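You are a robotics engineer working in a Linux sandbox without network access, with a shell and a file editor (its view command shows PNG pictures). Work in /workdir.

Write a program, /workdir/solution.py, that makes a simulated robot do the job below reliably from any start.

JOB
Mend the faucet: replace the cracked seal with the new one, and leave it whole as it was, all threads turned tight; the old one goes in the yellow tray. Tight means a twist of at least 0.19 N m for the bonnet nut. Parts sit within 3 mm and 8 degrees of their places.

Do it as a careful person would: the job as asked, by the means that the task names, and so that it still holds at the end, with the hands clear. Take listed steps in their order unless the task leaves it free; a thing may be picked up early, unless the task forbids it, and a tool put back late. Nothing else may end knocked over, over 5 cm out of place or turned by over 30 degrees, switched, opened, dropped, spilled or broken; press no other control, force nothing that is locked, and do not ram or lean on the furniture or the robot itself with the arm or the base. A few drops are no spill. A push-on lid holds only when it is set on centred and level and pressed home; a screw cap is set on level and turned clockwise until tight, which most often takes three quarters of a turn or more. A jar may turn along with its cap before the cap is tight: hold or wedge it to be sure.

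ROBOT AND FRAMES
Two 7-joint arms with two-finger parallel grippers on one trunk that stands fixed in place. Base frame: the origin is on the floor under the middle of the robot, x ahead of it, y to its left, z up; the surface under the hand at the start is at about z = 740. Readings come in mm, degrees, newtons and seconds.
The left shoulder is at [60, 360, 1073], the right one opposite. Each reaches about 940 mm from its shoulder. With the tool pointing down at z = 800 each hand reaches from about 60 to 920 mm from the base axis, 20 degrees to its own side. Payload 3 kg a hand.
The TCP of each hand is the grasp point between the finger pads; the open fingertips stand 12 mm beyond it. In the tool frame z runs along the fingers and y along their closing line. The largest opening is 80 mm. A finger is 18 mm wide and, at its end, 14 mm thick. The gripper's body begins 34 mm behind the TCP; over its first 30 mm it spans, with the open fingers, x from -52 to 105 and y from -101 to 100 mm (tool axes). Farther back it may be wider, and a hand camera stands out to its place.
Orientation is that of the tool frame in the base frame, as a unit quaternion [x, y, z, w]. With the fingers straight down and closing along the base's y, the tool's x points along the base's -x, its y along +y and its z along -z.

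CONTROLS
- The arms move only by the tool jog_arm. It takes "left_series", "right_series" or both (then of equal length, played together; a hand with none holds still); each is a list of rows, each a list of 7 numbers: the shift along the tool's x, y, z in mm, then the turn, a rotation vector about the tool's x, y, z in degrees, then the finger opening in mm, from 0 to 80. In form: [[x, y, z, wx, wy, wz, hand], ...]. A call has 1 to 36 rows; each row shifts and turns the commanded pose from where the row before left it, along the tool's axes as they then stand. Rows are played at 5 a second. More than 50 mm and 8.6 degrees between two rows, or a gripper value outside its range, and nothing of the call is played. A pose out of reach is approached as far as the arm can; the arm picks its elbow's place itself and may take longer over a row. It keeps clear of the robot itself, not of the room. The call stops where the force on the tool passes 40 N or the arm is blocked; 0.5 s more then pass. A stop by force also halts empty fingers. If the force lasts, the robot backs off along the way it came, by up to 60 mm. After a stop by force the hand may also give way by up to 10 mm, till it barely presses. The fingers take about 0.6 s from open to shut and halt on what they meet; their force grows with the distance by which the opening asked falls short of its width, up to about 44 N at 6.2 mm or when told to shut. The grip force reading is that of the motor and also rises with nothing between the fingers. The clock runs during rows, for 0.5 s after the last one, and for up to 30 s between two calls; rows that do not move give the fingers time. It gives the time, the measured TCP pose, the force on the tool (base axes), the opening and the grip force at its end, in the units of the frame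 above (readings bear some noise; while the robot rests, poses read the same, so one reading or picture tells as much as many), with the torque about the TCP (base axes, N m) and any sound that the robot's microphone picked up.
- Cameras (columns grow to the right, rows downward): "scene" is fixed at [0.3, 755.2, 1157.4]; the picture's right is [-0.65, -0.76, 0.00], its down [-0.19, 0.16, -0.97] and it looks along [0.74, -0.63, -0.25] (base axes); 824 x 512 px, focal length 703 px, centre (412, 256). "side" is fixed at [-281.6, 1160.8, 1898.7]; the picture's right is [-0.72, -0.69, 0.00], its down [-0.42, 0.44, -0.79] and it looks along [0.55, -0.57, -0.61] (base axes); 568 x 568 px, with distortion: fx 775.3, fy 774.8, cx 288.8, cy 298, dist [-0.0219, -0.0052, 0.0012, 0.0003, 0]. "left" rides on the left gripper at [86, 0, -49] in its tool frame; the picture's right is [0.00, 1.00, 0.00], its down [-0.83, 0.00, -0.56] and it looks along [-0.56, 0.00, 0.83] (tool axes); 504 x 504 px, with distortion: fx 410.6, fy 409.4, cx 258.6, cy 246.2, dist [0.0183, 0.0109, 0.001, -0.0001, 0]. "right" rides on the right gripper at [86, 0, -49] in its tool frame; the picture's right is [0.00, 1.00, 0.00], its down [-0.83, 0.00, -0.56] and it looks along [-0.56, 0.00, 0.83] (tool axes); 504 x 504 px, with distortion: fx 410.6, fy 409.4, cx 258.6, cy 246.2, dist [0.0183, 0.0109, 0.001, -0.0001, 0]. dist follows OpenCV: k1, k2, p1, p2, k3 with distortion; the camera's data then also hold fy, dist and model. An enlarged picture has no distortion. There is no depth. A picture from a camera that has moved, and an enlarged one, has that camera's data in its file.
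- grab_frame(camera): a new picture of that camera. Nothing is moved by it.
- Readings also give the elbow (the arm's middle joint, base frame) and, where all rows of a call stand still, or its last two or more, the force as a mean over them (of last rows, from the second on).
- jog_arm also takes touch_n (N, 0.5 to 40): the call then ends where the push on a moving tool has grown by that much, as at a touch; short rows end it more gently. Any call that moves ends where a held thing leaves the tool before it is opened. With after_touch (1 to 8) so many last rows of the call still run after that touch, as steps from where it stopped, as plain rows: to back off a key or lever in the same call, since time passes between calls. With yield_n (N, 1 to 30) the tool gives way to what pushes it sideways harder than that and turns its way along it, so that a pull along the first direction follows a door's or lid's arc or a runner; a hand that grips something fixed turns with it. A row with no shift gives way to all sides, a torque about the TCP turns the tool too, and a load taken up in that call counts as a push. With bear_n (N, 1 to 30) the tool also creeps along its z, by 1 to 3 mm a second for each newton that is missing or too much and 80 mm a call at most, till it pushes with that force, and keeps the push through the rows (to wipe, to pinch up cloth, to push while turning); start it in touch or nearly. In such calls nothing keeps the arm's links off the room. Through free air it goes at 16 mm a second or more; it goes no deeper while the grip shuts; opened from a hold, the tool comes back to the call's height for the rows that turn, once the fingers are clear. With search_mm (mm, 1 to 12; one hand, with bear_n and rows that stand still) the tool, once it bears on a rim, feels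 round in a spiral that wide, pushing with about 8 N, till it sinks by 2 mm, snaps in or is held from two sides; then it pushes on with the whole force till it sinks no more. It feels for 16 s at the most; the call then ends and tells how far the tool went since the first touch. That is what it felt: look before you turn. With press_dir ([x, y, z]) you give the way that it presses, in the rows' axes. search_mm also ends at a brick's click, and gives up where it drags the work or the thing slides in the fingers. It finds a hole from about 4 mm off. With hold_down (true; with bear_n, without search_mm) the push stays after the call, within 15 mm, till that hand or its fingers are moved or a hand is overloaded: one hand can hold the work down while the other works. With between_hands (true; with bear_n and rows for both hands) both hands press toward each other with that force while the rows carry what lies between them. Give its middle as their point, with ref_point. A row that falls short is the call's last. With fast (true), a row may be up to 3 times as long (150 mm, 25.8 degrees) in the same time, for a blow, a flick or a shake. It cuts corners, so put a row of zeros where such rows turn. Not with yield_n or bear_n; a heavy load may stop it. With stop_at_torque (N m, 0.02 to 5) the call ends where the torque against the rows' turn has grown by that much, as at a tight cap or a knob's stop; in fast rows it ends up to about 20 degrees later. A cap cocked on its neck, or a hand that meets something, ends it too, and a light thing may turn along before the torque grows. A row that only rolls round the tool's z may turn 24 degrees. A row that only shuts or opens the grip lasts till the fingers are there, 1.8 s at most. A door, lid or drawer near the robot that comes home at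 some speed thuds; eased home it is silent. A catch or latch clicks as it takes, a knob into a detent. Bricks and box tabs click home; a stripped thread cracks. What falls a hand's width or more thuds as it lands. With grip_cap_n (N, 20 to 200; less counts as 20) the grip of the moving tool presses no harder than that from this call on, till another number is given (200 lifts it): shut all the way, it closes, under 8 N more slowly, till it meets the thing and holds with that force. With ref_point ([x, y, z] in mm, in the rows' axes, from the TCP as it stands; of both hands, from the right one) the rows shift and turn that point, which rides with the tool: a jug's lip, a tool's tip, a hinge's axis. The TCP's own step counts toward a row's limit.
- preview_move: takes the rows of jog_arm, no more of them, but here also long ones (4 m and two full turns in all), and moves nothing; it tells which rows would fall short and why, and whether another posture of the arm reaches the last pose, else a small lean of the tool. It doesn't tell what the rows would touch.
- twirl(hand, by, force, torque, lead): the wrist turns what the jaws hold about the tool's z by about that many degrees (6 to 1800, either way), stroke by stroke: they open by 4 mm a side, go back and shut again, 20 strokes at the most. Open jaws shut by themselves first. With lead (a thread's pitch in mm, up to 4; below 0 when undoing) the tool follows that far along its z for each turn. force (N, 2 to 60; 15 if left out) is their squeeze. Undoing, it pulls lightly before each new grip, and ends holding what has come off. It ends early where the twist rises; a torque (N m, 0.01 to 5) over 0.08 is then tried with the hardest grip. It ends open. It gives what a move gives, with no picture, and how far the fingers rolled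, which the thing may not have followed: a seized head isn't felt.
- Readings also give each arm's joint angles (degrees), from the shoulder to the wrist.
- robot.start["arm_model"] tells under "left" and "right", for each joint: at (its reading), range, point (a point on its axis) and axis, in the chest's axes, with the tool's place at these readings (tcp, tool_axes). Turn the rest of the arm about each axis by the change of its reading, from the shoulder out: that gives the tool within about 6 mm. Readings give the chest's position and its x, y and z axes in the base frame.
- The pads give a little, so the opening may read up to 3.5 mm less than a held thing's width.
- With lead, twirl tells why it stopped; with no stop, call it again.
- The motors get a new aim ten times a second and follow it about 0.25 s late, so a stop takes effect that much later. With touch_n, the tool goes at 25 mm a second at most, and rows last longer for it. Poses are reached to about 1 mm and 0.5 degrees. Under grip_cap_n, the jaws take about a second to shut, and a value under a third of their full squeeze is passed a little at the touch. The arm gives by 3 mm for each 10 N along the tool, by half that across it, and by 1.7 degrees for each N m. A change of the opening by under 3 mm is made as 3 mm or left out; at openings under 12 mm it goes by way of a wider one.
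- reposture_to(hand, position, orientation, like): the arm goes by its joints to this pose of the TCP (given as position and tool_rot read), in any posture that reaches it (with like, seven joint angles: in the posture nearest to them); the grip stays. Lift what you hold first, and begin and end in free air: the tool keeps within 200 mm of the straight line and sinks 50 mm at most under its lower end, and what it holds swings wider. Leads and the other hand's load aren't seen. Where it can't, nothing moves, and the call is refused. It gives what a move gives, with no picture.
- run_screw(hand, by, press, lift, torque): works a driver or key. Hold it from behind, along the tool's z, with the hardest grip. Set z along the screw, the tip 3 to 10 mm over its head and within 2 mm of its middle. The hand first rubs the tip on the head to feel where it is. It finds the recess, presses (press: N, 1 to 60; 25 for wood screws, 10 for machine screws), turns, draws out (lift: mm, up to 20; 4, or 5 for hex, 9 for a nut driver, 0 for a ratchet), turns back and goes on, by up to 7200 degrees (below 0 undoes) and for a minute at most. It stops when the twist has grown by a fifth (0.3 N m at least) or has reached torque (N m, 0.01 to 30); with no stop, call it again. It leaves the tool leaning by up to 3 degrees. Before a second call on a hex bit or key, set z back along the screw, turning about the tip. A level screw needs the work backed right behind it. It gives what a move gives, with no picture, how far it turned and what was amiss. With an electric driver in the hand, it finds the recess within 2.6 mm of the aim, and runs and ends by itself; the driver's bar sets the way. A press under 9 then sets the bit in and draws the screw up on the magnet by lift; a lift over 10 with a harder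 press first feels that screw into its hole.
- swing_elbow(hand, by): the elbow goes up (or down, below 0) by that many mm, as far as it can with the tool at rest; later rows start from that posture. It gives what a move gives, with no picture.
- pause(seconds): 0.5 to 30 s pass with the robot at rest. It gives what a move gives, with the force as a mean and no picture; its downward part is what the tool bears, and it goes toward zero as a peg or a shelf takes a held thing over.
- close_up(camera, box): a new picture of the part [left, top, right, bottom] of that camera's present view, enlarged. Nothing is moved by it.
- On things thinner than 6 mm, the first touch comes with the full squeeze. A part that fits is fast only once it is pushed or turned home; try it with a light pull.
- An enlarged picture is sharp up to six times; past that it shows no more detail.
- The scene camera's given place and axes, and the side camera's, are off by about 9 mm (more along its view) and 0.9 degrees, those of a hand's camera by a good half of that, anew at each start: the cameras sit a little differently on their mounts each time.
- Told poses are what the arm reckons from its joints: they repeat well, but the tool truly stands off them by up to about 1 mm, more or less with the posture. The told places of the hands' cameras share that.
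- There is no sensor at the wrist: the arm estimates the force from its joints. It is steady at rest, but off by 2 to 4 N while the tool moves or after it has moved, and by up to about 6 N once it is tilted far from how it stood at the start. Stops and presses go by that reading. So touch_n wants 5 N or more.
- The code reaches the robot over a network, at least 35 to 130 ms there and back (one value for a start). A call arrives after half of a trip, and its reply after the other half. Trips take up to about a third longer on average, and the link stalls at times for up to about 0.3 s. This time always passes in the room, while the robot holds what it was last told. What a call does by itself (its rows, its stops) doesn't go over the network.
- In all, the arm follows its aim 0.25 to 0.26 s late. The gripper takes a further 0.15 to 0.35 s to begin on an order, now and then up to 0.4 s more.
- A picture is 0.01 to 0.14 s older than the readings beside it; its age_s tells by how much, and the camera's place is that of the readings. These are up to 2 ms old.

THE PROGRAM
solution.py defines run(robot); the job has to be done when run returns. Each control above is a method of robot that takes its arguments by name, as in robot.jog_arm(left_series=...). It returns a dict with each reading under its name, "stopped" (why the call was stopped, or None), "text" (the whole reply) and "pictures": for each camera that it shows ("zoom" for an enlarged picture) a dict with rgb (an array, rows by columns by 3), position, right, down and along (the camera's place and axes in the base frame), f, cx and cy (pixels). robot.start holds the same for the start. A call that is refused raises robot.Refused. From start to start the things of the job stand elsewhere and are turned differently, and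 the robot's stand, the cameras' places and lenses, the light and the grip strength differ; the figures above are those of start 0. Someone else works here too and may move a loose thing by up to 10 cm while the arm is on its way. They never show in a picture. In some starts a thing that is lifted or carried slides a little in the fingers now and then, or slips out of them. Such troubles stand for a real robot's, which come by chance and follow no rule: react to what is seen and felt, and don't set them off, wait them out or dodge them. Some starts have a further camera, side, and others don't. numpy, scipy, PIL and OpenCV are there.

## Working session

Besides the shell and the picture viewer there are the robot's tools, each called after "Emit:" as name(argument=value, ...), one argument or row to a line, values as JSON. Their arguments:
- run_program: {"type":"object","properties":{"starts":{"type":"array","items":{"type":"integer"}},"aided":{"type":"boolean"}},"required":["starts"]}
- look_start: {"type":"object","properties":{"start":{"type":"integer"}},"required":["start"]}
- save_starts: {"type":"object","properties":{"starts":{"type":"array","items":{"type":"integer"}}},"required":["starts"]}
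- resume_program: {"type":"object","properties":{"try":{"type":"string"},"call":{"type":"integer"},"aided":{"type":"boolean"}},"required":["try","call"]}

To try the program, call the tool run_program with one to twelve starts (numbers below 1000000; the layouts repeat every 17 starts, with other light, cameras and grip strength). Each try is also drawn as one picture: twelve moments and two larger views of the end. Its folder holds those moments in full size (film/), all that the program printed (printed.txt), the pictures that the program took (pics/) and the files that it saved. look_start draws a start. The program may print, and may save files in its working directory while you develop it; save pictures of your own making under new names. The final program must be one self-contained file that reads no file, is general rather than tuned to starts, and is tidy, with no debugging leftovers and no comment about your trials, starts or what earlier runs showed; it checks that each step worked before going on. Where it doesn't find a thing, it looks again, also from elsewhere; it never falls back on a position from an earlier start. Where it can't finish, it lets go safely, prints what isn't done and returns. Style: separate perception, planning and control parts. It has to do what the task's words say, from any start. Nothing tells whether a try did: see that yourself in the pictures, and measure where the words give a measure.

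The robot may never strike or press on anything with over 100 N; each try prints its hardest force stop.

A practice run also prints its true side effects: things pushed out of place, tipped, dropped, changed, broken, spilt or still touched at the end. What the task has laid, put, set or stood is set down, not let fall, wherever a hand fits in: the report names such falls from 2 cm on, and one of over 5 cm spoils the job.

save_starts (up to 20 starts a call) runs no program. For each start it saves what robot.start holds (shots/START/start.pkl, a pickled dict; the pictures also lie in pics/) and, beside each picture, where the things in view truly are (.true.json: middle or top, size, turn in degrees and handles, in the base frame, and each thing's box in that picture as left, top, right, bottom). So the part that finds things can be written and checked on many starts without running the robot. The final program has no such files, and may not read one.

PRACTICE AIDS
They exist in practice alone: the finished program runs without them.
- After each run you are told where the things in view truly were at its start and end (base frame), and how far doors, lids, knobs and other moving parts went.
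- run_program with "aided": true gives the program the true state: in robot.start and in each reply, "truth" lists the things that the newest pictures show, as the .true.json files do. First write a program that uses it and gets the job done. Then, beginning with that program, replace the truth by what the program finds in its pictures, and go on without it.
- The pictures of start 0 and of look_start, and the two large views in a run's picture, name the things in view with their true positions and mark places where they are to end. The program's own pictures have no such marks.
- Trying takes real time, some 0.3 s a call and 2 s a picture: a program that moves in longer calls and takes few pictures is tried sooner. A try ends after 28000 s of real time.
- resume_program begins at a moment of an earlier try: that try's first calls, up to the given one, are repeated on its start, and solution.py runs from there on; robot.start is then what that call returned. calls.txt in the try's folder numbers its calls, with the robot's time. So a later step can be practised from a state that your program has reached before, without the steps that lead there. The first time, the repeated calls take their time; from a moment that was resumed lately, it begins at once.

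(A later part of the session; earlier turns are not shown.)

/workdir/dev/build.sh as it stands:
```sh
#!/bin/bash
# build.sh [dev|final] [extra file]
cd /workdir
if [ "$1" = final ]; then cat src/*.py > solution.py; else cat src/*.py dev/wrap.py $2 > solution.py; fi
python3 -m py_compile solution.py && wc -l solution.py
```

```bash
cd /workdir; cat src/40_planning.py
```

```text
# ------------------------------------------------------------------ planning

HOVER = 45.0
LEANS = (0, 20, 35, -20, 45, -30, 52, -38, -45, 60)
# The leans, the step between headings and the clearance with which grasps are sought, ever more closely.
UPRIGHT = ([0], 15, 1.5)
SEARCHES = ((LEANS, 15, 7), (LEANS, 15, 1.5), (sorted(range(-44, 61, 3), key=abs), 5, 1.5))


def facing(target, heading, distance, lean):
    """The tool pose whose camera has the target in the middle of its picture."""
    pose = tool_pose(target, heading, lean)
    return pose.moved(-pose.R @ (CAMERA + distance * np.array([-0.56, 0, 0.83])))


def backed(pose, distance=HOVER):
    return pose @ Pose((0, 0, -distance))


def fingertip_at(point, heading, lean, side):
    """The pose of the wide open hand that has the end of one finger at that point."""
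    pose = tool_pose(point, heading, lean) @ Pose((0, -47 * side, -12))
    return pose.raised(point[2] - FINGER.lowest(pose))


def fanned(step):
    """Turns from none to a half turn, to either side by turns."""
    return sorted(np.arange(step - 180, 181, step), key=abs)


class Reach:
    """One arm's build: the tool poses it can take, and the straight ways between them."""

    UPPER_ARM, FOREARM, STRETCH = 327.0, 393.0, 717.0

    def __init__(self, start, side):
        chest = Pose(start["chest position"], np.transpose(start["chest axes"]))
        self.shoulder = chest.carry(start["arm_model"][side]["point"][0])
        self.inward = 1.0 if side == "right" else -1.0
        self.middle_roll = np.mean(start["arm_model"][side]["range"][-1])
        self.posture = list(start["arm_model"][side]["at"])
        self.rest = tool_pose(self.shoulder + (420, 30 * self.inward, 175), 180, 14)

    def angles(self, pose):
        """The tool's heading, counted within the wrist's range, and its lean as a rotation vector."""
        lean = swing(-UP, pose.R[:, 2])
        rough = bearing(pose.p - self.shoulder) + 180 + 45 * self.inward + self.roll(pose)
        return rough + wrap(bearing(turn(-lean) @ pose.R[:, 0]) - rough), lean

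    def joints(self, pose):
        """The places of the wrist and the elbow, with the elbow up."""
        along, flange = pose.R[:, 2], pose.carry((0, 0, -207))
        elbow = self.shoulder
        for _ in range(2):
            wrist = flange + 88 * unit(np.cross(np.cross(along, elbow - flange), along))
            span = np.linalg.norm(wrist - self.shoulder)
            outward = unit(wrist - self.shoulder)
            out = min((span ** 2 + self.UPPER_ARM ** 2 - self.FOREARM ** 2) / (2 * span), self.UPPER_ARM)
            elbow = (self.shoulder + out * outward
                     + np.sqrt(max(self.UPPER_ARM ** 2 - out ** 2, 0)) * unit(UP - outward * outward[2]))
        return wrist, elbow

    def roll(self, pose):
        """How far the last joint stands from the middle of its range at that tool pose."""
        return wrap(bearing(pose.local(self.joints(pose)[0])) - 45 * self.inward)

    def relaxed(self, pose):
        """Whether the wrist is bent well down at that tool pose, with the forearm twisted little."""
        flange = pose.carry((0, 0, -207))
        forward, aside = unit(flange - self.joints(pose)[1]), unit(np.cross(UP, flange - self.shoulder))
        along, down, across = pose.R[:, 2] @ np.transpose([forward, np.cross(aside, forward), aside])
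        return bearing((along, down)) > 18 and abs(bearing((down, across))) < 54

    def limbs(self, pose, gap):
        """The shapes and poses of the arm at that tool pose; None if it cannot take the pose."""
        if (np.linalg.norm(pose.carry((0, 0, -207)) - self.shoulder) > self.STRETCH + 88
                or HAND.lowest(pose) < TABLE + 4):
            return None
        wrist, elbow = self.joints(pose)
        if not 230 < np.linalg.norm(wrist - self.shoulder) < self.STRETCH:
            return None
        along = unit(elbow - wrist)
        inner = self.inward * unit(np.cross(pose.R[:, 2], wrist - pose.p))
        limbs = [*fingers(pose, gap), (HAND, pose), (WRIST, Pose(wrist, turn(swing(UP, inner)))),
                 (FOREARM, Pose(wrist, np.transpose([inner, np.cross(along, inner), along])))]
        return limbs if min(shape.lowest(place) for shape, place in limbs) > TABLE + 0.5 else None

    def path(self, corners, step, turn_step=7.0):
        """Poses along straight legs through the corners, easing in and out of each leg."""
        poses = []
        for a, b in zip(corners, corners[1:]):
            (heading_a, lean_a), (heading_b, lean_b) = self.angles(a), self.angles(b)
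            rows = max(np.linalg.norm(b.p - a.p) / step,
                       (abs(heading_b - heading_a) + np.linalg.norm(lean_b - lean_a)) / turn_step)
            shares = np.ones(int(np.ceil(rows + 1e-6)) + (rows > 1))
            shares[[0, -1]] = 0.5
            for s in np.cumsum(shares) / shares.sum():
                level = tool_pose(a.p + s * (b.p - a.p), heading_a + s * (heading_b - heading_a))
                poses.append(level.turned(lean_a + s * (lean_b - lean_a)))
        return poses


class Planner:
    """Chooses one arm's ways, viewpoints, grasps and places, with the other arm at rest.
    A load is a part and its pose in the tool's frame."""

    def __init__(self, bench, reach, other):
        self.bench, self.reach = bench, reach
        self.other_arm, self.missed = other.limbs(other.rest, 80), []

    def handy(self, pose):
        """Whether the pose lies ahead, leaves the wrist room to roll, bend and rise, and was not missed before."""
        reach = self.reach
        return (abs(bearing(pose.p - reach.shoulder)) < 65 and abs(reach.roll(pose)) < 155 and reach.relaxed(pose)
                and np.linalg.norm((reach.joints(pose)[0] - reach.shoulder)[:2]) > 240
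                and not any(pose.near(goal, 70, 25) for goal in self.missed))

    def free(self, pose, gap, load=None, margin=1.5, but=None):
        """Whether the arm can take the pose with itself and its load clear of all else."""
        limbs = self.reach.limbs(pose, gap)
        if limbs is None:
            return False
        limbs += [(load[0].shape, pose @ load[1])] if load else []
        obstacles = self.bench.known(but) + self.other_arm
        return not any(shape.meets(place, *obstacle, margin) for shape, place in limbs for obstacle in obstacles)

    def clear_of(self, pose, gap, load):
        """The nearest pose with room round it: straight up with a load, straight back without one."""
        way = UP if load else -pose.R[:, 2]
        poses = (pose.moved(way * distance) for distance in range(0, 130, 4))
        return next((pose for pose in poses if self.free(pose, gap, load, 7)), pose.moved(way * HOVER))

    def route(self, start, goal, gap, load, distance):
        """The corners of a short, low way to the goal that keeps that distance; None if there is none."""
        @cache
        def leg(a, b):
            for pose in self.reach.path([a, b], 16.0, 9.0)[::-1]:
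                room = min(np.linalg.norm(pose.p - end.p) for end in (start, goal))
                if load and load[0].shape.lowest(pose @ load[1]) < TABLE + min(room / 3, 15) - 2:
                    return False
                if not self.free(pose, gap, load, min(room / 4 - 1, distance)):
                    return False
            return True

        def climb(way):
            """Steps upward, and aside where something overhangs."""
            for _ in range(9):
                steps = (way[-1].raised(25).moved(shift) for shift in sorted(square(18, 3), key=np.linalg.norm))
                way += islice((pose for pose in steps if leg(way[-1], pose)), 1)
            return way[1:]

        def exits(end):
            back = backed(end, 70)
            return [[], [back], climb([end]), *([end.raised(rise)] for rise in rises),
                    *([back, back.raised(rise)] for rise in rises if end.R[2, 2] > -0.99)]

        def length(corners):
            return np.linalg.norm(np.diff([corner.p for corner in corners], axis=0), axis=1).sum()

        rises = (20, 45, 75, 110, 150, 200, 260, 330)
        ways = [[start, *out, *via, *into[::-1], goal]
                for via, out, into in product(([], [self.reach.rest]), exits(start), exits(goal))]
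        return next((way[1:] for way in sorted(ways, key=length) if all(map(leg, way, way[1:]))), None)

    def sees(self, pose, target, but=None):
        """Whether nothing that stands beside the target hides it from the camera at that tool pose."""
        eye = pose.carry(CAMERA)
        return all(shape.hit(place, eye, unit(target - eye)[None])[0][0] > np.linalg.norm(target - eye) - 15
                   for shape, place in self.bench.known(but) if np.linalg.norm((place.p - target)[:2]) > 20)

    def viewpoint(self, target, side, distances):
        """A free pose with an open sight of the target, or None; side is counted from the shoulder's."""
        for lean, distance in product((5, 20, -15), distances):
            pose = facing(target, bearing(self.reach.shoulder - target) + side, distance, lean)
            if self.handy(pose) and self.free(pose, 80, margin=20) and self.sees(pose, target):
                return pose
        return None

    def opening(self, part, pose, grasp, clearance=1.5):
        """An opening with which the hand gets to and from that grasp of the part at that pose."""
        def passes(tool, gap):
            return (self.free(tool, gap, margin=clearance, but=part)
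                    and not any(shape.meets(place, part.shape, pose, 0) for shape, place in fingers(tool, gap)))

        gaps = (part.opening, part.width + 11) if self.handy(grasp) else ()
        return next((gap for gap in gaps if all(passes(backed(grasp, back), gap) for back in (0, 20, HOVER))), None)

    def grasps(self, part, pose, leans=LEANS, step=15, clearance=1.5):
        """The free grasps of a part at that pose, each with its opening, the easiest first."""
        axis, usual = pose.R[:, 2], self.bench.faucet.pose.heading
        if abs(axis[2]) < 0.9:
            headings = bearing(axis) + fanned(180)
        else:
            headings = pose.heading + fanned(90) if part is self.bench.handle else usual + fanned(step)
        if part.fitted:
            leans, headings = [0], [*headings, *(bearing(axis) + fanned(180))]
        return self.tried(part, pose, part.grips, leans, headings, clearance)

    def plain_grasps(self, part, pose):
        """The grasps that fitting takes: from straight above, and square to the part's key."""
        usual = self.bench.faucet.pose.heading
        headings = pose.heading + np.arange(0, 360, part.key) if part.period > 1 else usual + fanned(15)
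        return self.tried(part, pose, part.grips[:1], [0], headings if pose.R[2, 2] > 0.99 else [])

    def tried(self, part, pose, heights, leans, headings, clearance=1.5):
        usual = self.bench.faucet.pose.heading
        headings = sorted(headings, key=lambda heading: abs(wrap(heading - usual - 3)))
        for height, lean, heading in product(heights, leans, headings):
            grasp = tool_pose(pose.carry(UP * height), heading, lean)
            grasp = grasp.raised(max(self.bench.level(grasp.p) + 1.4 - FINGER.lowest(grasp), 0))
            gap = self.opening(part, pose, grasp, clearance)
            if gap and not HAND.meets(grasp, part.shape, pose, 1.5):
                yield grasp, gap

    def slides(self, part, takers):
        """Short shifts over the table that bring a hemmed-in part toward where one of the takers can grasp it:
        first those that may end a little off, then one away from the faucet's stand, then the others."""
        def open_way(shift):
            poses = (part.pose.moved(unit(shift) * run) for run in np.linspace(8, np.linalg.norm(shift), 8))
            return not any(part.shape.meets(pose, *other, -1) for pose in poses for other in self.bench.known(but=part))

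        def helps(shift):
            return any(any(taker.grasps(part, part.pose.moved(shift), range(-30, 56, 5), 10)) for taker in takers)

        faucet = self.bench.faucet.pose
        shifts = (turn(UP * way) @ faucet.R[:, 0] * run for run, way in product((15, 27, 40, 55, 75, 110), fanned(15)))
        ranked = [(sum(map(helps, shift + square(4, 2))), shift)
                  for shift in islice(filter(helps, filter(open_way, shifts)), 12)]
        away = (part.middle - faucet.p) * (1, 1, 0)
        if np.linalg.norm(away) < 137 and open_way(unit(away) * 145 - away):
            ranked.append((2.5, unit(away) * 145 - away))
        return [unit(shift) * min(np.linalg.norm(shift), 42) for _, shift in sorted(ranked, key=lambda item: -item[0])]

    def pushes(self, part, shift, heading):
        """First and last tool poses for pushing a part from behind, with the side of a finger so headed."""
        ahead = unit(shift)
        rear = ((part.pose.carry(part.shape.corners) - part.middle) @ ahead).min()
        point = Pose(part.middle + ahead * (rear - 12)).at_height(self.bench.level(part.middle) + 2).p
        end = point + shift + 3 * ahead
        for lean, turned, side in product((0, 15, -15, 25, -25, 33, 42), heading + fanned(90), (1, -1)):
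            yield (fingertip_at(point, turned, lean, side),
                   (fingertip_at(end, turned, lean + more, side) for more in (0, 12, 25, 35, -12, -25)))

    def drags(self, part, shift, heading):
        """First and last tool poses for dragging a part with a fingertip that presses on its top."""
        ahead, above = unit(shift), part.pose.carry(UP * part.shape.high[2] / 2) + UP * 100
        top = above - UP * (part.shape.hit(part.pose, above, -UP[None])[0][0] - 3)
        for lean, offset, turned, side in product((0, 15, -15, 28), (0, 11, 19), heading + fanned(30), (1, -1)):
            low_edge = turn(UP * turned)[:, 0] * -8 * np.sign(lean)
            first = fingertip_at(top + ahead * offset * (0.6 if lean else 1) - low_edge, turned, lean, side)
            yield first, [first.moved(shift + 8 * ahead)]

    def stroke(self, part, shift, askew, dip):
        """A free push or, with a dip, a free drag: the tool's first pose, the opening, and its last pose."""
        for first, lasts in (self.drags if dip else self.pushes)(part, shift, bearing(shift) + askew):
            for last in lasts if self.handy(first) and self.free(first, 80, margin=0.5) else ():
                way = [backed(last), backed(first), *self.reach.path([last.raised(-dip), first.raised(-dip)], 12)]
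                if self.handy(last) and all(self.free(pose, 80, margin=0.5, but=part) for pose in way):
                    return first, 80, last
        return None

    def placing(self, load, orientation, spot):
        """The tool pose, so turned, that rests the load on the spot, with the opening to leave it by."""
        part, held = load
        tool = Pose(R=orientation)
        tool = tool.moved(spot - (tool @ held).carry(part.shape.middle))
        tool = tool.raised(spot[2] - min(part.shape.lowest(tool @ held), FINGER.lowest(tool) - 1.4))
        lifted = tool.raised(5)
        gap = self.free(lifted, part.width, load, but=part) and self.opening(part, lifted @ held, lifted)
        return (tool, gap) if gap else None

    def spots(self, part, taker):
        """Clear places on the table, those near the faucet and handy for the arms first."""
        def room(spot):
            return min(-cv2.pointPolygonTest(outline, spot[:2], True) for outline in outlines)

        def cost(spot):
            return np.linalg.norm(spot - anchors, axis=1) @ (1, 0.3, 0.3) + 6 * max(115 - room(spot), 0)

        anchors = [self.bench.faucet.pose.p, self.reach.shoulder, taker.reach.shoulder]
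        outlines = [cv2.convexHull(np.float32(pose.carry(shape.corners)[:, :2]))
                    for shape, pose in self.bench.known(but=part)]
        grid = level_grid(self.bench.bounds + [(120, 0), (0, 0)], TABLE)[::6, ::6].reshape(-1, 3)
        return sorted((spot for spot in grid if room(spot) > 70), key=cost)[:40]

    def can_go_on(self, part, pose, rest):
        """Whether there is the grasp that a part in that rest needs next: one to fit it, one to lay it on its
        side if it is upside down, or one to stand it up."""
        def approaches(*leans):
            return (grasp.R[:, 2] @ pose.R for grasp, _ in self.grasps(part, pose, leans, clearance=7))

        if rest is STANDING:
            return any(self.plain_grasps(part, pose))
        if pose.R[2, 2] < -0.5:
            return any(abs(across) > 0.3 for _, across, _ in approaches(-20, 45))
        return any(along < -0.55 for _, _, along in approaches(45, -45, 35, -38))

    def parking(self, load, heading, taker, rest=STANDING, give=0):
        """A placing on the table in that rest, from which the taker can go on. To spare the tool a steep lean,
        the part is left to right itself by as much as it can, and by give degrees more."""
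        part, held = load
        up = held.R @ part.upward(rest, -held.R[2])
        if up[2] > -0.85:
            up = turn(unit(swing(up, -UP)) * (part.rights_itself * (1 if rest is STANDING else 0.5) + give)) @ up
        if up[2] > 0.1 or up[0] < -0.75:
            return None
        for spot, side in product(self.spots(part, taker), fanned(45)):
            level = tool_pose(spot, heading + side)
            placing = self.placing(load, level.turned(swing(level.R @ up, UP)).R, spot)
            if placing and taker.can_go_on(part, part.settled(placing[0] @ held, TABLE), rest):
                return placing
        return None

    def discarding(self, load):
        """A placing in the tray, as level and as near its middle as the arm can reach."""
        shifts = sorted(product((0, 28, -28), (0, 14, -14), [4.5]), key=np.linalg.norm)
        for lean, shift, side in product((0, 15, -15, 28, 40), shifts, fanned(20)):
            spot = self.bench.tray.pose.carry(shift)
            level = tool_pose(spot, bearing(self.reach.shoulder - spot) + side, lean)
            placing = self.placing(load, level.R, spot)
            if placing and self.reach.limbs(placing[0].moved(12 * unit(spot - self.reach.shoulder)), placing[1]):
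                return placing
        return None

    def seating(self, load):
        """The tool pose that has the load on its seat, turned as it fits."""
        (part, held), faucet = load, self.bench.faucet.pose
        seat = upright(faucet.carry(UP * part.seat.p[2]), faucet.heading)
        askew = wrap((seat @ held.inverse()).heading - faucet.heading)
        return seat.turned(UP * (wrap(askew, part.key) - askew)) @ held.inverse()
```

```bash
cd /workdir; cat src/70_job.py
```

```text
# ----------------------------------------------------------------------- job

class Job(Skills):
    """The repair, step by step; each step is tried again from what is then seen if it goes wrong."""

    ATTEMPTS = 10
    NUDGES = ((0, 0), (0, 0), (0, 0.7), (0, -0.7), (0, 0), (0.7, 0), (0, 1.2), (0, -1.2), (-0.7, 0))

    def __init__(self, robot):
        super().__init__(robot)
        self.shots, self.more_shots = [], self.lookouts()
        self.nudges = {part: cycle(self.NUDGES) for part in self.bench.parts}

    def shoot(self):
        """Adds a view from the next lookout to the survey; returns whether there was one left."""
        for arm, pose in islice(self.more_shots, 1):
            self.shots.append((arm, self.look_from(arm, pose)))
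            return True
        return False

    def spot(self, thing):
        """Finds a thing in the survey's views, and takes more of them if they do not show it well.
        The more views there are, the less well one pose has to fit them all."""
        while True:
            views = [view for _, view in self.shots]
            pose, score = identify(views, thing, self.bench.known(but=thing), self.bench.bounds)
            if score > self.SEEN * max(1.3 - len(views) / 10, 0.5):
                thing.put(pose)
                return
            if not self.shoot():
                raise Trouble(f"the {thing.name} is nowhere to be seen")

    def survey(self):
        bench = self.bench
        for _ in range(3 - len(self.shots)):
            self.shoot()
        bench.enclose(table_bounds([view for _, view in self.shots]))
        if bench.faucet.pose is None:
            self.spot(bench.whole)
            self.place_faucet(bench.whole.pose)
        self.spot(bench.leaflet)

    def place_faucet(self, pose):
        bench = self.bench
        bench.faucet.pose = upright(pose.at_height(TABLE).p, pose.heading)
        for part in (bench.old_seal, bench.cartridge, bench.nut, bench.sleeve, bench.handle):
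            part.put(bench.seat(part), fitted=True)

    def calibrate(self, arm):
        """Looks at the faucet from several sides till the camera's mount accounts for all the views.
        The left camera, which guides the fitting, also fixes the faucet's place."""
        faucet, views = self.bench.faucet, [view for owner, view in self.shots if owner is arm]
        sides, slack = ((60, 0, -60, -120, -170), 10.0) if arm is self.left else ((-60, 0, 60), 0.5)
        for offset, enough in ((0, 0.5), (-25, 0.5), (20, 0.35)):
            poses = [arm.plan.viewpoint(faucet.pose.carry(UP * 140), side + offset, (240, 300, 380)) for side in sides]
            views += [self.look_from(arm, pose) for pose in poses if pose]
            mount, pose, support = calibrate(views, self.bench.whole.shape, faucet.pose, slack)
            if support > enough and len(views) >= len(sides):
                arm.camera.mount = mount
                if arm is self.left:
                    self.place_faucet(pose)
                return
        raise Trouble(f"the {arm.side} camera's pictures of the faucet do not agree")

    def pick(self, part):
        """Takes a part in the left hand, from the table or off the faucet."""
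        arm, bench = self.left, self.bench
        self.reach_plainly(arm, part)
        if part is bench.old_seal and bench.seated(part):
            bench.faucet.pose = Pose(part.pose.at_height(TABLE).p, bench.faucet.pose.R)
        if part is bench.nut and part.fitted:
            self.unscrew(arm, part)
            self.take(arm, part, pull=15)
        else:
            self.take(arm, part)

    def unscrew(self, arm, nut):
        """Turns the nut back till it comes off, or till the hand has followed the whole thread and more."""
        top = self.bench.seat(nut).p[2] + THREAD_LENGTH
        for _ in range(5):
            turns = (top + nut.grips[0] - arm.pose.p[2]) / PITCH + 1
            if turns < 0.3:
                break
            if "come off" in arm.twirl(by=-360 * min(turns, 5), force=30, lead=-PITCH):
                top = arm.pose.p[2] - nut.grips[0]
                break
        nut.pose = upright(arm.pose.at_height(top).p, arm.pose.heading)

    def take_off(self, part):
        if part.fitted:
            self.pick(part)
            self.park(self.left, self.left)

    def lies_in_tray(self, seal):
        """Whether the seal was last seen in the tray, and a new look bears that out."""
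        bench = self.bench
        for view in self.close_looks(bench.tray.middle, 1) if bench.in_tray(seal.middle) else ():
            self.measure(view, bench.tray)
            self.measure(view, seal)
        return bench.in_tray(seal.middle)

    def discard(self, seal):
        """Lays the cracked seal in the tray, with a hand that reaches it."""
        if self.lies_in_tray(seal):
            return
        load = seal, tool_pose(UP * seal.grips[0], 0).inverse()
        arm = next((arm for arm in self.arms if arm.plan.discarding(load)), None)
        if arm is None:
            raise Trouble("neither hand reaches the tray")
        if arm is self.left:
            self.pick(seal)
        else:
            self.take_off(seal)
            self.reach_plainly(arm, seal)
            self.take(arm, seal)
        for tool, _ in filter(None, [arm.plan.discarding(arm.load)]):
            self.go(arm, tool.raised(75))
            self.measure(arm.look(), self.bench.tray, hidden=[(seal.shape, arm.pose @ arm.load[1])])
        self.set_down(arm, lambda: arm.plan.discarding(arm.load))
        if not self.lies_in_tray(seal):
            raise Trouble("the cracked seal missed the tray")

    def lower_onto_seat(self, arm, part):
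        """Lowers the held part till it is down, or on its thread or its catch; returns whether it got there.
        Where a hard part sticks, the hand feels round for the fit. A soft one tips in the fingers toward
        what it has caught on, which shows how far off it was held."""
        def stuck():
            return arm.pose.p[2] - seating.p[2] > part.leeway

        seating = arm.plan.seating(arm.load)
        entry = arm.plan.clear_of(seating, arm.width, arm.load).p[2] - seating.p[2]
        self.go(arm, seating.raised(entry + 4))
        self.check_hold(arm)
        seating = arm.plan.seating(arm.load) @ Pose((*next(self.nudges[part]), 0))
        arm.move(seating.raised(entry), step=4)
        arm.move(seating.raised(entry - 4), step=2)
        arm.feel(seating.raised(-4), 7)
        if stuck() and not part.squeeze:
            arm.search()
        if not stuck():
            return True
        pushed = arm.pose
        arm.move(seating.raised(entry), step=5)
        if part.squeeze:
            self.check_hold(arm)
            off = (self.bench.seat(part).p - pushed.carry(arm.load[1].p))[:2] @ pushed.R[:2, 0]
            arm.load = part, arm.load[1].moved((np.clip(off, -2, 2), 0, 0))
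        return False

    def insert(self, arm, part):
        """Tries a few times; a cartridge that fell may also be held a quarter turn off its pins."""
        for spin in (-90, 90, -90, 90):
            if self.lower_onto_seat(arm, part):
                return
            if part is self.bench.cartridge:
                arm.load = part, arm.load[1] @ upright((0, 0, 0), spin)
        raise Trouble(f"the {part.name} does not go in")

    def tighten(self, arm):
        with suppress(Bump):
            return any("torque asked for" in arm.twirl(by=1800, force=20, lead=PITCH, torque=0.4) for _ in range(5))
        return False

    def press_home(self, arm, part):
        """Presses on the top of a part with the fingertips."""
        top = tool_pose(part.pose.carry(UP * (part.shape.high[2] + 12)), self.bench.faucet.pose.heading)
        self.go(arm, top.raised(8), part.width - 26)
        arm.feel(top.raised(-20), 30, step=2)
        arm.move(top.raised(10), step=12)

    def inspect(self, part):
        """Looks at a fitted part from where the hand would reach for it."""
        seat = self.bench.seat(part)
        self.go(self.left, backed(tool_pose(seat.carry(UP * part.grips[0]), seat.heading)), part.opening)
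        self.measure(self.left.look(), part)

    def put_on(self, part):
        arm, bench, firm = self.left, self.bench, True
        if part is bench.ring and bench.cartridge.shape is RINGED_CARTRIDGE:
            bench.part_ring(bench.seat(part), fitted=True)
        if part is bench.nut or not bench.seated(part):
            self.pick(part)
            self.insert(arm, part)
            firm = part is not bench.nut or self.tighten(arm)
            self.let_go(arm, part.opening, fitted=True)
        if part is bench.sleeve:
            self.press_home(arm, part)
        self.inspect(part)
        if not (firm and bench.seated(part)):
            raise Trouble(f"the {part.name} does not sit right")

    def persist(self, step, *things):
        """Runs a step till it works; poses that an arm misses are avoided for the next few attempts."""
        bumped = False
        for attempt in range(self.ATTEMPTS):
            for arm in self.arms if attempt % 4 == 0 else ():
                arm.plan.missed.clear()
            try:
                self.regain(bumped)
                return step(*things)
            except (Trouble, self.robot.Refused) as trouble:
                if attempt == self.ATTEMPTS - 1:
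                    raise
                bumped = isinstance(trouble, Bump)
                print(f"Trying again: {trouble}")

    def steps(self):
        bench = self.bench
        yield "look over the table", self.survey
        for arm in self.arms:
            yield f"calibrate the {arm.side} camera", self.calibrate, arm
        for thing in (bench.leaflet, bench.tray, bench.new_seal):
            yield f"find the {thing.name}", self.spot, thing
        for part in (bench.handle, bench.sleeve, bench.nut, bench.cartridge):
            yield f"take off the {part.name}", self.take_off, part
        yield "lay the cracked seal in the tray", self.discard, bench.old_seal
        for part in (bench.new_seal, bench.cartridge, bench.ring, bench.nut, bench.sleeve, bench.handle):
            yield f"put on the {part.name}", self.put_on, part
        yield "see that the cracked seal is still in the tray", self.discard, bench.old_seal

    def stand_clear(self):
        for arm, release in product(self.arms, (self.put_aside, self.lower_and_leave)):
            with suppress(Trouble, self.robot.Refused):
                if arm.load:
                    release(arm)
        with suppress(Trouble, self.robot.Refused):
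            self.busy.retire()


def run(robot):
    job = Job(robot)
    steps = list(job.steps())
    try:
        while steps:
            job.persist(*steps[0][1:])
            steps.pop(0)
        print("The faucet is mended.")
    except (Trouble, robot.Refused) as trouble:
        print(f"Stopped: {trouble}. Not done: {', '.join(step[0] for step in steps)}.")
    finally:
        job.stand_clear()
```

```bash
cd /workdir; ls runs | tail -5; ls runs/075*; cat dev/sum.sh; cat dev/armat.py; cat dev/resume.sh; cat dev/wrap.py
```

```text
075_start137
075_start138
075_start139
075_start140
075_start141
runs/075_start126:
arm.json
calls.txt
film
film.png
log.json
pics
printed.txt
solution.py
state_030.pkl
state_048.pkl
state_064.pkl
state_085.pkl
state_100.pkl
state_142.pkl
state_213.pkl
state_232.pkl
state_234.pkl
state_256.pkl
state_278.pkl
state_297.pkl

runs/075_start131:
arm.json
calls.txt
film
film.png
log.json
pics
printed.txt
solution.py
state_028.pkl
state_046.pkl
state_062.pkl
state_081.pkl
state_096.pkl
state_116.pkl
state_157.pkl
state_176.pkl
state_178.pkl
state_200.pkl
state_222.pkl
state_241.pkl

runs/075_start132:
arm.json
calls.txt
film
film.png
log.json
pics
printed.txt
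solution.py
state_028.pkl
state_046.pkl
state_062.pkl
state_081.pkl
state_096.pkl
state_186.pkl
state_205.pkl
state_224.pkl
state_226.pkl
state_248.pkl
state_270.pkl
state_289.pkl

runs/075_start133:
arm.json
calls.txt
film
film.png
log.json
pics
printed.txt
solution.py
state_044.pkl
state_062.pkl
state_078.pkl
state_097.pkl
state_112.pkl
state_132.pkl
state_151.pkl
state_170.pkl
state_172.pkl
state_194.pkl
state_216.pkl
state_235.pkl

runs/075_start134:
arm.json
calls.txt
film
film.png
log.json
pics
printed.txt
solution.py
state_028.pkl
state_046.pkl
state_062.pkl
state_083.pkl
state_100.pkl
state_141.pkl
state_324.pkl
state_400.pkl
state_402.pkl
state_424.pkl
state_446.pkl
state_465.pkl

runs/075_start135:
arm.json
calls.txt
film
film.png
log.json
pics
printed.txt
solution.py
state_028.pkl
state_046.pkl
state_062.pkl
state_096.pkl
state_111.pkl
state_131.pkl
state_168.pkl
state_187.pkl
state_189.pkl
state_211.pkl
state_233.pkl
state_252.pkl

runs/075_start136:
arm.json
calls.txt
film
film.png
log.json
pics
printed.txt
solution.py
state_028.pkl
state_046.pkl
state_062.pkl
state_096.pkl
state_111.pkl
state_170.pkl
state_257.pkl
state_276.pkl
state_278.pkl
state_300.pkl
state_322.pkl
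state_341.pkl

runs/075_start137:
arm.json
calls.txt
film
film.png
log.json
pics
printed.txt
solution.py
state_028.pkl
state_046.pkl
state_062.pkl
state_083.pkl
state_098.pkl
state_118.pkl
state_202.pkl
state_221.pkl
state_223.pkl
state_245.pkl
state_267.pkl
state_286.pkl

runs/075_start138:
arm.json
calls.txt
film
film.png
log.json
pics
printed.txt
solution.py
state_028.pkl
state_046.pkl
state_062.pkl
state_083.pkl
state_098.pkl
state_118.pkl
state_166.pkl
state_186.pkl
state_188.pkl
state_210.pkl
state_232.pkl
state_251.pkl

runs/075_start139:
arm.json
calls.txt
film
film.png
log.json
pics
printed.txt
solution.py
state_034.pkl
state_052.pkl
state_068.pkl
state_091.pkl
state_106.pkl
state_126.pkl
state_145.pkl
state_165.pkl
state_167.pkl

runs/075_start140:
arm.json
calls.txt
film
film.png
log.json
pics
printed.txt
solution.py
state_028.pkl
state_046.pkl
state_062.pkl
state_081.pkl
state_096.pkl
state_116.pkl
state_142.pkl
state_161.pkl
state_163.pkl
state_185.pkl
state_207.pkl
state_226.pkl

runs/075_start141:
arm.json
calls.txt
film
film.png
log.json
pics
printed.txt
solution.py
state_028.pkl
state_046.pkl
state_062.pkl
state_083.pkl
state_098.pkl
state_139.pkl
state_158.pkl
state_177.pkl
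state_179.pkl
state_201.pkl
state_223.pkl
state_242.pkl
#!/bin/bash
# short summary of the last n tries
cd /workdir; for d in $(ls -d runs/* | tail -${1:-1}); do echo "== $d"; grep -E 'INJECT|Trying|Stopped|mended|END|STOPPED|heard|Error|File' $d/printed.txt | grep -vE 'heard: (pop|snap|thud)|part slipped' | cut -c1-${W:-150} | uniq -c | head -${H:-25}; done
import json,sys,numpy as np
from scipy.spatial.transform import Rotation
L=json.load(open(f'/workdir/runs/{sys.argv[1]}/arm.json')); a,b=int(sys.argv[2]),int(sys.argv[3]); s=sys.argv[4] if len(sys.argv)>4 else 'left'
for r in L:
    if a<=r['call']<=b:
        R=Rotation.from_quat(r[s+'_tool_rot']).as_matrix()
        print(r['call'],np.round(r[s+'_position'],1),'h%.0f'%np.degrees(np.arctan2(R[1,0],R[0,0])),'z',np.round(R[:,2],3),np.round(r[s+'_joint angles']).astype(int),np.round(r[s+'_elbow']).astype(int))
#!/bin/bash
# resume.sh run call [extra]
cd /workdir; python3 -c "
import base64; print('\nSTATE=pickle.loads(base64.b64decode(%r))'%base64.b64encode(open('runs/$1/state_%03d.pkl'%$2,'rb').read()))" > /tmp/state.py
dev/build.sh dev "/tmp/state.py $3"


# ======================= dev wrapper (not part of the solution) =======================
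import json, time, traceback, pickle, base64
np.set_printoptions(precision=1, suppress=True, linewidth=220)
TR={}; NAMES={'cracked seal':'cracked seal','new seal':'new seal','cartridge':'faucet cartridge','nut':'bonnet nut','sleeve':'trim sleeve','handle':'faucet handle','tray':'yellow tray','leaflet':'faucet leaflet','ring':'pressure ring'}
STATE=None; HOOK={}; ARMLOG=[]
class Spy:
    def __init__(s,robot):
        s.r=robot; s.start=robot.start; s.Refused=robot.Refused; s.n=0; s.log=[]; s.last=robot.start; s.fresh=set(); s.elbow=0
        for t in robot.start.get('truth',[]): TR[t['name']]=t
    def __getattr__(s,name):
        f=getattr(s.r,name)
        def g(**kw):
            res=f(**kw); s.n+=1; was=s.last
            if 'left_position' in res: s.last=res; s.elbow=min(s.elbow,res['right_elbow'][1]); ARMLOG.append({'call':s.n,**{k:list(res[k]) for k in res if k.endswith(('_position','_tool_rot','_elbow','joint angles')) and k[0] in 'lr'}})
            if 'heard' in res.get('text',''): print('  ',s.n,[l[-60:] for l in res['text'].split('\n') if 'heard' in l][0])
            if name=='twirl': print('  ',s.n,'twirl',round(kw['by']),'dz %.1f'%(res['left_position'][2]-was['left_position'][2]),res['stopped'],'gap',res['left_finger_gap'],'%.0fs'%(res['time_s']-was['time_s']))
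            elif res.get('stopped') and ('as much as was asked' not in res['stopped']): print('   STOPPED',s.n,res['stopped'][:(70 if 'left the' in res['stopped'] else 200)])
            for t in res.get('truth',[]): TR[t['name']]=t
            if res.get('pictures') and name=='grab_frame':
                c=kw['camera']; s.fresh={t['name'] for t in res.get('truth',[])}
                s.log.append(dict(call=s.n,tag=TAG[-1],p=list(s.last[c+'_position']),R=Rotation.from_quat(s.last[c+'_tool_rot']).as_matrix().tolist(),gap=s.last[c+'_finger_gap'],truth=res.get('truth',[])))
                json.dump(s.log,open('log.json','w'),default=float)
            return res
        return g
TAG=['']
def v3(v): return '('+' '.join('%.1f'%x for x in v)+')'
def err(thing,pose):
    t=TR.get(NAMES.get(thing.name))
    if pose is None: return 'none'
    o=f'{v3(pose.p)} h{pose.heading:.0f} t{pose.tilt:.1f}'
    if t and t['name'] in S.fresh and 'centre' in t:
        o+=f" E{v3(pose.carry(thing.shape.middle)-t['centre'])}"
        if abs(pose.tilt-t['tilt'])>2: o+=f" tilt{t['tilt']}"
    return o
def logged(name,short):
    f=globals()[name]
    def g(view,thing,*a):
        t0=time.process_time(); pose,score=f(view,thing,*a)
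        x=''
        if name=='fit_held': x=f' mv{v3(pose.p-a[0].p)}'
        if name=='fit_stacked': o=JOB.bench.seat(thing).inverse()@pose; x=f' off{v3(o.p)}'
        dt=time.process_time()-t0
        print(f'  {S.n} {short} {thing.name} s{score:.2f} {err(thing,pose)}{x}'+(f' {dt:.0f}s' if dt>3 else ''))
        return pose,score
    globals()[name]=g
for n in (('identify','id'),('track','trk'),('fit_stacked','stk'),('fit_held','held')): logged(*n)
_cal=calibrate
def calibrate(views,*a):
    m,p,s=_cal(views,*a); print(f'  {S.n} cal n{len(views)} {v3(m.p)} {v3(turn_vector(m.R))} F{v3(p.p)} {p.heading:.1f} s{s:.2f}'); return m,p,s
_persist=Job.persist
def PR(p): return None if p is None else (p.p,p.R)
def UNP(p): return None if p is None else Pose(*p)
def persist(self,step,*parts):
    global JOB; JOB=self
    k=len(TAG)-1; TAG.append(step.__name__+' '+' '.join(getattr(p,'name',None) or p.side for p in parts)); b=self.bench
    if STATE and k<STATE['step']: return
    if STATE and k==STATE['step']:
        b.enclose(STATE['bounds'])
        for t in b.things: t.put(UNP(STATE['poses'].get(t.name)),t.name in STATE['fitted'])
        if STATE['bare']: b.cartridge.shape,b.cartridge.shapes=CARTRIDGE,[CARTRIDGE]
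        for a in self.arms: c=STATE['cams'][a.side]; a.camera.mount=Pose(*c[:2]); a.camera.cast=c[2]; a.gap=STATE['gaps'][a.side]; a.aim=UNP(STATE['aims'][a.side])
        self.busy=getattr(self,STATE['busy'])
    print(f"STEP {TAG[-1]} c{S.n} t{S.last['time_s']:.0f} cpu{time.process_time():.0f}")
    state=dict(poses={t.name:PR(t.pose) for t in b.things},fitted=[p.name for p in b.parts if p.fitted],bounds=b.bounds,cams={a.side:(a.camera.mount.p,a.camera.mount.R,a.camera.cast) for a in self.arms},busy=self.busy.side,step=k,gaps={a.side:a.gap for a in self.arms},aims={a.side:PR(a.aim) for a in self.arms},bare=b.cartridge.shape is CARTRIDGE,start={k:S.start[k] for k in ('arm_model','chest position','chest axes')})
    if k>5: pickle.dump(state,open(f'state_{S.n:03d}.pkl','wb'))
    if TAG[-1] in HOOK: HOOK[TAG[-1]](self)
    return _persist(self,step,*parts)
Job.persist=persist
_feel=Arm.feel
def feel(self,goal,force,step=3.0):
    a=self.pose; r=_feel(self,goal,force,step)
    print(f'  {S.n} feel {self.side[0]} {v3(a.p-goal.p)}>{v3(self.pose.p-goal.p)} h{self.reach.angles(goal)[0]:.0f} l{np.linalg.norm(swing(-UP,goal.R[:,2])):.0f} w{self.width:.1f}'+(' touch' if r else '')); return r
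Arm.feel=feel
_run=run
def run(robot):
    global S
    S=Spy(robot)
    if STATE: S.start={**STATE['start'],**robot.start}
    try: _run(S)
    except BaseException: traceback.print_exc(file=__import__('sys').stdout)
    json.dump(ARMLOG,open('arm.json','w'),default=float)
    print(f"END calls {S.n} t{S.last['time_s']:.0f} cpu{time.process_time():.0f} elbow{S.elbow}")
    print(' '*2500)
```

```bash
cd /workdir; cat src/10_geometry.py; cat src/20_things.py
```

```text
"""Mends the faucet: takes it apart, lays the cracked seal in the tray, and builds it up again on the new seal.

Perception fits models of the things to the hand cameras' pictures. Planning picks viewpoints, grasps, places
and ways that keep clear of all that was seen. Control moves the arms, and the job checks every step by sight
or by feel, and tries it again from what it then finds if it went wrong.
"""
from contextlib import suppress
from functools import cache, partial
from itertools import chain, cycle, islice, product

import cv2
import numpy as np
from scipy.optimize import least_squares
from scipy.spatial import ConvexHull
from scipy.spatial.transform import Rotation

# ------------------------------------------------------------------ geometry
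# Lengths are in mm, angles in degrees, forces in N; places are in the base frame.

TABLE = 740.0
UP = np.array([0.0, 0.0, 1.0])
FLIP = np.diag([1.0, -1.0, -1.0])


def turn(vector):
    """The rotation matrix of a rotation vector."""
    return Rotation.from_rotvec(vector, degrees=True).as_matrix()


def turn_vector(matrix):
    return Rotation.from_matrix(matrix).as_rotvec(degrees=True)


def unit(vector):
    return vector / np.maximum(np.linalg.norm(vector, axis=-1, keepdims=True), 1e-9)


def wrap(angle, period=360.0):
    return (angle + period / 2) % period - period / 2


def bearing(vector):
    return np.degrees(np.arctan2(vector[1], vector[0]))


def swing(a, b):
    """The shortest turn that takes the unit vector a to b, as a rotation vector."""
    axis = np.cross(a, b)
    return unit(axis) * np.degrees(np.arctan2(np.linalg.norm(axis), a @ b))


class Pose:
    """A place p and an orientation R."""

    def __init__(self, p=(0, 0, 0), R=np.eye(3)):
        self.p, self.R = np.array(p, float), np.array(R, float)

    def __matmul__(self, other):
        return Pose(self.carry(other.p), self.R @ other.R)

    def inverse(self):
        return Pose(-self.R.T @ self.p, self.R.T)

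    def carry(self, points):
        """Points of this frame, in the frame above."""
        return np.asarray(points) @ self.R.T + self.p

    def local(self, points):
        """Points of the frame above, in this frame."""
        return (np.asarray(points) - self.p) @ self.R

    def moved(self, shift):
        return Pose(self.p + shift, self.R)

    def raised(self, height):
        return self.moved(UP * height)

    def at_height(self, z):
        return self.raised(z - self.p[2])

    def turned(self, vector, pivot=None):
        pivot = self.p if pivot is None else pivot
        R = turn(vector)
        return Pose(pivot + R @ (self.p - pivot), R @ self.R)

    def near(self, other, distance, angle):
        return (np.linalg.norm(self.p - other.p) < distance
                and np.linalg.norm(turn_vector(self.R @ other.R.T)) < angle)

    @property
    def heading(self):
        return bearing(self.R[:, 0])

    @property
    def tilt(self):
        return np.linalg.norm(swing(UP, self.R[:, 2]))


def upright(point, heading=0.0):
    return Pose(point, turn(UP * heading))


def tool_pose(point, heading, lean=0.0):
    """Fingers down, the camera's side toward heading; a lean raises that side."""
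    return Pose(point, turn(UP * heading) @ turn([0, -lean, 0]) @ FLIP)


# -------------------------------------------------------------------- things
# Each shape stands on z = 0 with its axis along z; the faucet's spout and lever point along x.

def seal(colour):
    holes = [spot(x, y, z, width) for z in (0, 9.2)
             for x, y, width in ((0, 11, 5.7), (0, -11, 5.7), (8.5, 0, 7.5), (-8.5, 0, 7.5))]
    return Shape(rod(0, 9.2, 34.1, colour), *holes)


def ring(foot):
    return [rod(foot, foot + 8.3, 34.6, "red"), spot(0, 0, foot, 22.3), spot(0, 0, foot + 8.3, 22.3)]


def stand(side):
    """Half of the faucet's stand: a leg, a foot and a hose."""
    tip, cuff = (33 * side, -145, 6.5), (30 * side, -129, 6.5)
    return [block((44.3 * side, 49.5 * side), (-44.7, 44.7), (0, 42), "navy"),
            block((49.5 * side, 76 * side), (-44.7, 44.7), (0, 4.3), "navy"),
            rod((12 * side, -35, 12), cuff, 10, "grey", sides=20),
            rod(cuff, tip, 13, "red" if side > 0 else "blue", sides=20)]


def tray():
    """A floor and four walls that flare a little, in a hull with round corners."""
    flares = ((0, 3), (24, 0))
    walls = [Solid(upright((0, 0, 0), heading).carry([(far - inward - flare, side * (half - flare - 4), z)
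                   for (z, flare), inward, side in product(flares, (0.3, 3), (1, -1))]), "brass")
             for far, half, heading in ((64, 50, 0), (50, 64, 90), (64, 50, 180), (50, 64, 270))]
    hull = Solid([(x * (55 - flare + 9 * np.cos(angle)), y * (41 - flare + 9 * np.sin(angle)), z)
                  for (z, flare), x, y, angle in product(flares, (1, -1), (1, -1), np.linspace(0, np.pi / 2, 6))], None)
    return Shape(block((-59, 59), (-45, 45), (0, 0.5), "brass"), *walls, berth=2.5, hull=hull)


SEAT = Shape(rod(97.6, 116, 39, "brass"), spot(7.7, 0, 116, 6.8), spot(-7.7, 0, 116, 6.8),
             *[rod((0, y, 116), (0, y, 130.5), 5, "brass", sides=20) for y in (11, -11)])
BODY = Shape(block((-44.3, 44.3), (-44.7, 44.7), (37, 42), "navy"), *stand(1), *stand(-1),
             rod(42, 44.3, 62, None), rod(42, 97.6, 55, "chrome"), *SEAT.solids,
             rod((20, 0, 74), (180, 0, 104), 20.3, "chrome", sides=20),
             rod((178, 0, 68), (178, 0, 108), 22, None, sides=20))
CARTRIDGE = Shape(rod(0, 7.8, 35, None), rod(7.8, 31.4, 35, "grey"), rod(31.4, 40.8, 21.7, "grey"),
                  block((-4.4, 4.4), (-4.4, 4.4), (40.8, 69), "brass"))
RINGED_CARTRIDGE = Shape(*CARTRIDGE.solids, *ring(31.4))
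NUT = Shape(rod(0, 63.7, 48.1, "brass", sides=12), rod(63.7, 65, 48.1, "brass", 46.2, sides=12),
            spot(0, 0, 65, 23.8, sides=12), spot(0, 0, 0, 41, sides=12))
SLEEVE = Shape(rod(0, 72.3, 56.1, "chrome"), rod(72.3, 78.4, 56.1, "chrome", 46.1),
               rod(78.4, 80.3, 46.1, "chrome", 21), spot(0, 0, 80.3, 20.5), spot(0, 0, 0, 51))
HANDLE = Shape(rod(0, 20.1, 39.2, "chrome"), rod(20.1, 24.2, 39.2, "chrome", 30.1),
               Solid([(x, y, top - down) for x, top in ((10, 20.9), (91.7, 35.9))
                      for y in (-8, 8) for down in (0, 5.8)], "chrome"),
               spot(0, 5, 24.2, 5.4, "red"), spot(0, -5, 24.2, 5.4, "blue"))
LEAFLET = Shape(Solid([(x + back, y, z) for x, z in ((-96, 0), (52, 265))
                       for y in (-210, 210) for back in (0, 2)], "grey"),
                block((-94, 96), (-210, 210), (0, 2), "grey"), berth=3)

# The gripper in its tool frame; the wrist and the forearm, each along its own axis.
CAMERA = np.array([86.0, 0.0, -49.0])
FINGER = Shape(block((-9, 9), (0, 14), (-12, 12), None),
               Solid([(x, y, z) for x in (-10, 10) for y, z in ((1, -12), (15, -5), (1, -36), (27, -36))], None))
HAND = Shape(block((-21, 21), (-101, 101), (-105, -34), None), block((-53, -21), (-20, 20), (-105, -55), None),
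             Solid([(x, y, z) for x, z in ((105, -56), (91, -35), (69, -50), (90, -78), (20, -115), (20, -85))
                    for y in (-14, 14)], None),
             rod(-105, -260, 90, None, sides=12))
WRIST = Shape(rod(-58, 112, 97, None, sides=16), rod(112, 131, 97, None, 72, sides=16), berth=4)
FOREARM = Shape(rod((85, 0, 0), (60, 0, 220), 84, None, sides=12), rod(190, 390, 120, None, sides=12), berth=15)


def fingers(pose, gap):
    return [(FINGER, pose @ upright((0, side * gap / 2, 0), 90 - side * 90)) for side in (1, -1)]


STANDING, LYING, INVERTED = (0, 0, 0), (0, 90, 0), (180, 0, 0)
PITCH, THREAD_LENGTH = 1.5, 6.3


class Thing:
    """Something in the room: its shape, the colour to find it by, and its pose once that is known.
    rests are the turns that lay it in the ways it may lie; it looks alike every period degrees, and
    spread is the range of headings that it may stand at."""

    def __init__(self, name, shape, colour, period=360, rests=(STANDING,), spread=360):
        self.name, self.shape, self.colour, self.period, self.rests = name, shape, colour, period, rests
        self.shapes, self.spread = [shape], min(spread, period)
        self.pose, self.fitted, self.last_pose = None, False, None

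    @property
    def middle(self):
        return (self.pose or self.last_pose).carry(self.shape.middle)

    def put(self, pose, fitted=False):
        self.pose, self.fitted, self.last_pose = pose, fitted, None

    def lose(self):
        self.pose, self.fitted, self.last_pose = None, False, self.pose or self.last_pose

    def found(self, pose, fitted=False):
        self.put(self.alike(pose, self.last_pose), fitted)

    def alike(self, pose, before):
        """Of the poses that look like this one, that which is nearest to how it stood before."""
        turned = (pose.inverse() @ before).heading
        return pose @ upright((0, 0, 0), turned - wrap(turned, self.period))

    def postures(self, rest, place, level):
        """The poses in which it may rest in that way, with its middle over that place."""
        tipped = Pose(R=turn(rest))
        spread = self.spread if abs(tipped.R[2, 2]) > 0.9 else 360
        for heading in np.arange(0, spread, 20) - spread // 2:
            pose = tipped.turned(UP * heading)
            yield self.shape.resting(pose.moved(place - pose.carry(self.shape.middle)), level)

    def upward(self, rest, near):
        """Its own direction that points up in that rest; where it can roll, the one nearest to near."""
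        rolls = rest is LYING and self.period < 360
        return unit(near * (1, 1, 0) + (1e-6, 0, 0)) if rolls else turn(rest)[2]

    def settled(self, pose, level):
        """How it comes to rest on that level when it is let go at this pose."""
        now = pose.R[2]
        up = max((self.upward(rest, now) for rest in self.rests), key=lambda up: up @ now)
        return self.shape.resting(pose.turned(swing(pose.R @ up, UP), pose.carry(self.shape.middle)), level)

    def both_ways(self, pose):
        """The pose and, where it lies on its side, that with its ends swapped."""
        return [pose, pose.turned(UP * 180, pose.carry(self.shape.middle))][:1 + (abs(pose.R[2, 2]) < 0.5)]

    def spun(self, pose):
        """The pose turned about its axis in those ways that only small marks tell apart."""
        spins = np.arange(15, self.period, 15) if self.period < 360 and self.shape.radius < 60 else []
        return [pose @ upright((0, 0, 0), wrap(spin, self.period)) for spin in spins]


class Part(Thing):
    """A part of the faucet. seat is the height of its foot when fitted; it may stop leeway above that
    when it is set on, and may go back turned by steps of key degrees. grips are the heights on it where the
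    fingers may take it, the usual one first. It is width wide there; on a soft part they close only to squeeze.
    Set down with a lean of up to rights_itself degrees, it still comes to stand."""

    def __init__(self, *looks, seat, grips, width, squeeze=0.0, key=None, leeway=3, rights_itself=0):
        super().__init__(*looks)
        self.seat, self.grips, self.width, self.squeeze = Pose(UP * seat), grips, width, squeeze
        self.key, self.leeway, self.rights_itself = key or self.period, leeway, rights_itself
        self.opening = min(width + 22, 80)

    def perches(self, seat):
        """The poses in which it may have stopped on its way down to the seat; a soft part may also tip."""
        tips = product((-40, -20, 20, 40), seat.R.T[:2]) if self.squeeze else ()
        return [*(seat.raised(height) for height in (0, 5, 10, 14)),
                *(seat.raised(9).turned(axis * angle, seat.carry(UP * 13)) for angle, axis in tips)]


class Bench:
    """What is known of the table and of all that stands on it."""

    def __init__(self):
        two_ways, three_ways = (STANDING, LYING), (STANDING, LYING, INVERTED)
        on_edge = [turn_vector(turn((0, 7, 0)) @ turn((angle, 0, 0))) for angle in (90, -90)]
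        on_its_back = turn_vector(turn((0, -6, 0)) @ turn(INVERTED))
        self.faucet = Thing("faucet", BODY, "navy")
        self.tray = Thing("tray", tray(), "brass", 180)
        self.leaflet = Thing("leaflet", LEAFLET, "grey", spread=80)
        self.old_seal = Part("cracked seal", seal("brown"), "brown", 180, two_ways,
                             seat=116, grips=[14], width=34, squeeze=31)
        self.new_seal = Part("new seal", seal("blue"), "blue", 180, two_ways,
                             seat=116, grips=[13.5], width=34, squeeze=32, leeway=4)
        self.cartridge = Part("cartridge", RINGED_CARTRIDGE, "brass", 90, two_ways,
                              seat=125, grips=[38, 33, 20], width=35, key=360)
        self.ring = Part("ring", Shape(*ring(0)), "red", 1, two_ways,
                         seat=156.4, grips=[13.5], width=34.6, squeeze=32)
        self.nut = Part("nut", NUT, "brass", 30, three_ways,
                        seat=104, grips=[59, 47, 32, 18, 6], width=48, leeway=9)
        self.sleeve = Part("sleeve", SLEEVE, "grey", 1, three_ways,
                           seat=98, grips=[75.5, 62, 40, 18, 5], width=56, key=72, leeway=9)
        self.handle = Part("handle", HANDLE, "grey", 360, [STANDING, *on_edge, on_its_back],
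                           seat=181, grips=[15, 0], width=39, rights_itself=30)
        self.cartridge.shapes.append(CARTRIDGE)
        self.handle.seat = Pose((-0.3, 0, 180.4), turn((0, 4, 0)))
        self.parts = [self.old_seal, self.new_seal, self.cartridge, self.ring, self.nut, self.sleeve, self.handle]
        self.things = [self.faucet, self.tray, self.leaflet, *self.parts]
        self.whole = Thing("faucet", Shape(*BODY.solids, *SLEEVE.placed(self.sleeve.seat),
                                           *HANDLE.placed(self.handle.seat)), "navy")
        self.bounds, self.walls = None, []

    def enclose(self, bounds):
        """Notes the table's bounds; a wall may stand at each of its sides but the robot's."""
        (_, right), (far, left) = self.bounds = bounds
        spans = [((far - 20, far + 300), (right, left)),
                 ((-500, far), (right - 300, right + 10)), ((-500, far), (left - 10, left + 300))]
        self.walls = [(Shape(block(xs, ys, (TABLE, 2000), "grey"), berth=15), Pose()) for xs, ys in spans]

    def known(self, but=None):
        """The shape and pose of everything whose place is known."""
        return self.walls + [(thing.shape, thing.pose) for thing in self.things
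                             if thing.pose is not None and thing is not but]

    def loose_near(self, point, distance):
        """The parts that lie about within that distance of a point."""
        return [part for part in self.parts if part.pose and not part.fitted
                and np.linalg.norm((part.middle - point)[:2]) < distance]

    def part_ring(self, pose, fitted=False):
        """From now on the ring counts by itself, no longer as riding on the cartridge's neck."""
        self.ring.put(pose, fitted)
        self.cartridge.shape, self.cartridge.shapes = CARTRIDGE, [CARTRIDGE]

    def lost(self):
        """The things that have to be found again; the ring is one when the cartridge is first seen without it."""
        for thing in self.things:
            if thing is self.ring and self.cartridge.shape is CARTRIDGE and RINGED_CARTRIDGE in self.cartridge.shapes:
                self.part_ring(self.cartridge.pose)
                thing.lose()
            if thing.last_pose:
                yield thing

    def seat(self, part):
        return self.faucet.pose @ part.seat

    def seat_is_open(self, part):
        """Whether the parts that go under it are fitted, and none of those that go over it."""
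        if part not in self.parts:
            return False
        fitted = [other for other in self.parts if other.fitted]
        if self.cartridge.fitted and self.cartridge.shape is RINGED_CARTRIDGE:
            fitted.append(self.ring)
        return len(fitted) == max(self.parts.index(part) - 1, 0)

    def seated(self, part):
        """Whether the part was seen to be all the way down and square on its seat."""
        off = self.seat(part).inverse() @ part.pose
        askew = wrap(off.heading, part.period) if part.key > 30 else 0
        return part.fitted and np.linalg.norm(off.p) < 2.3 and off.tilt < 5 and abs(askew) < 6

    def in_tray(self, point):
        return self.tray.pose is not None and (np.abs(self.tray.pose.local(point)) < (55, 40, 30)).all()

    def level(self, point):
        """The height of what lies under a point near the table."""
        return TABLE + 4.5 * self.in_tray(point)
```

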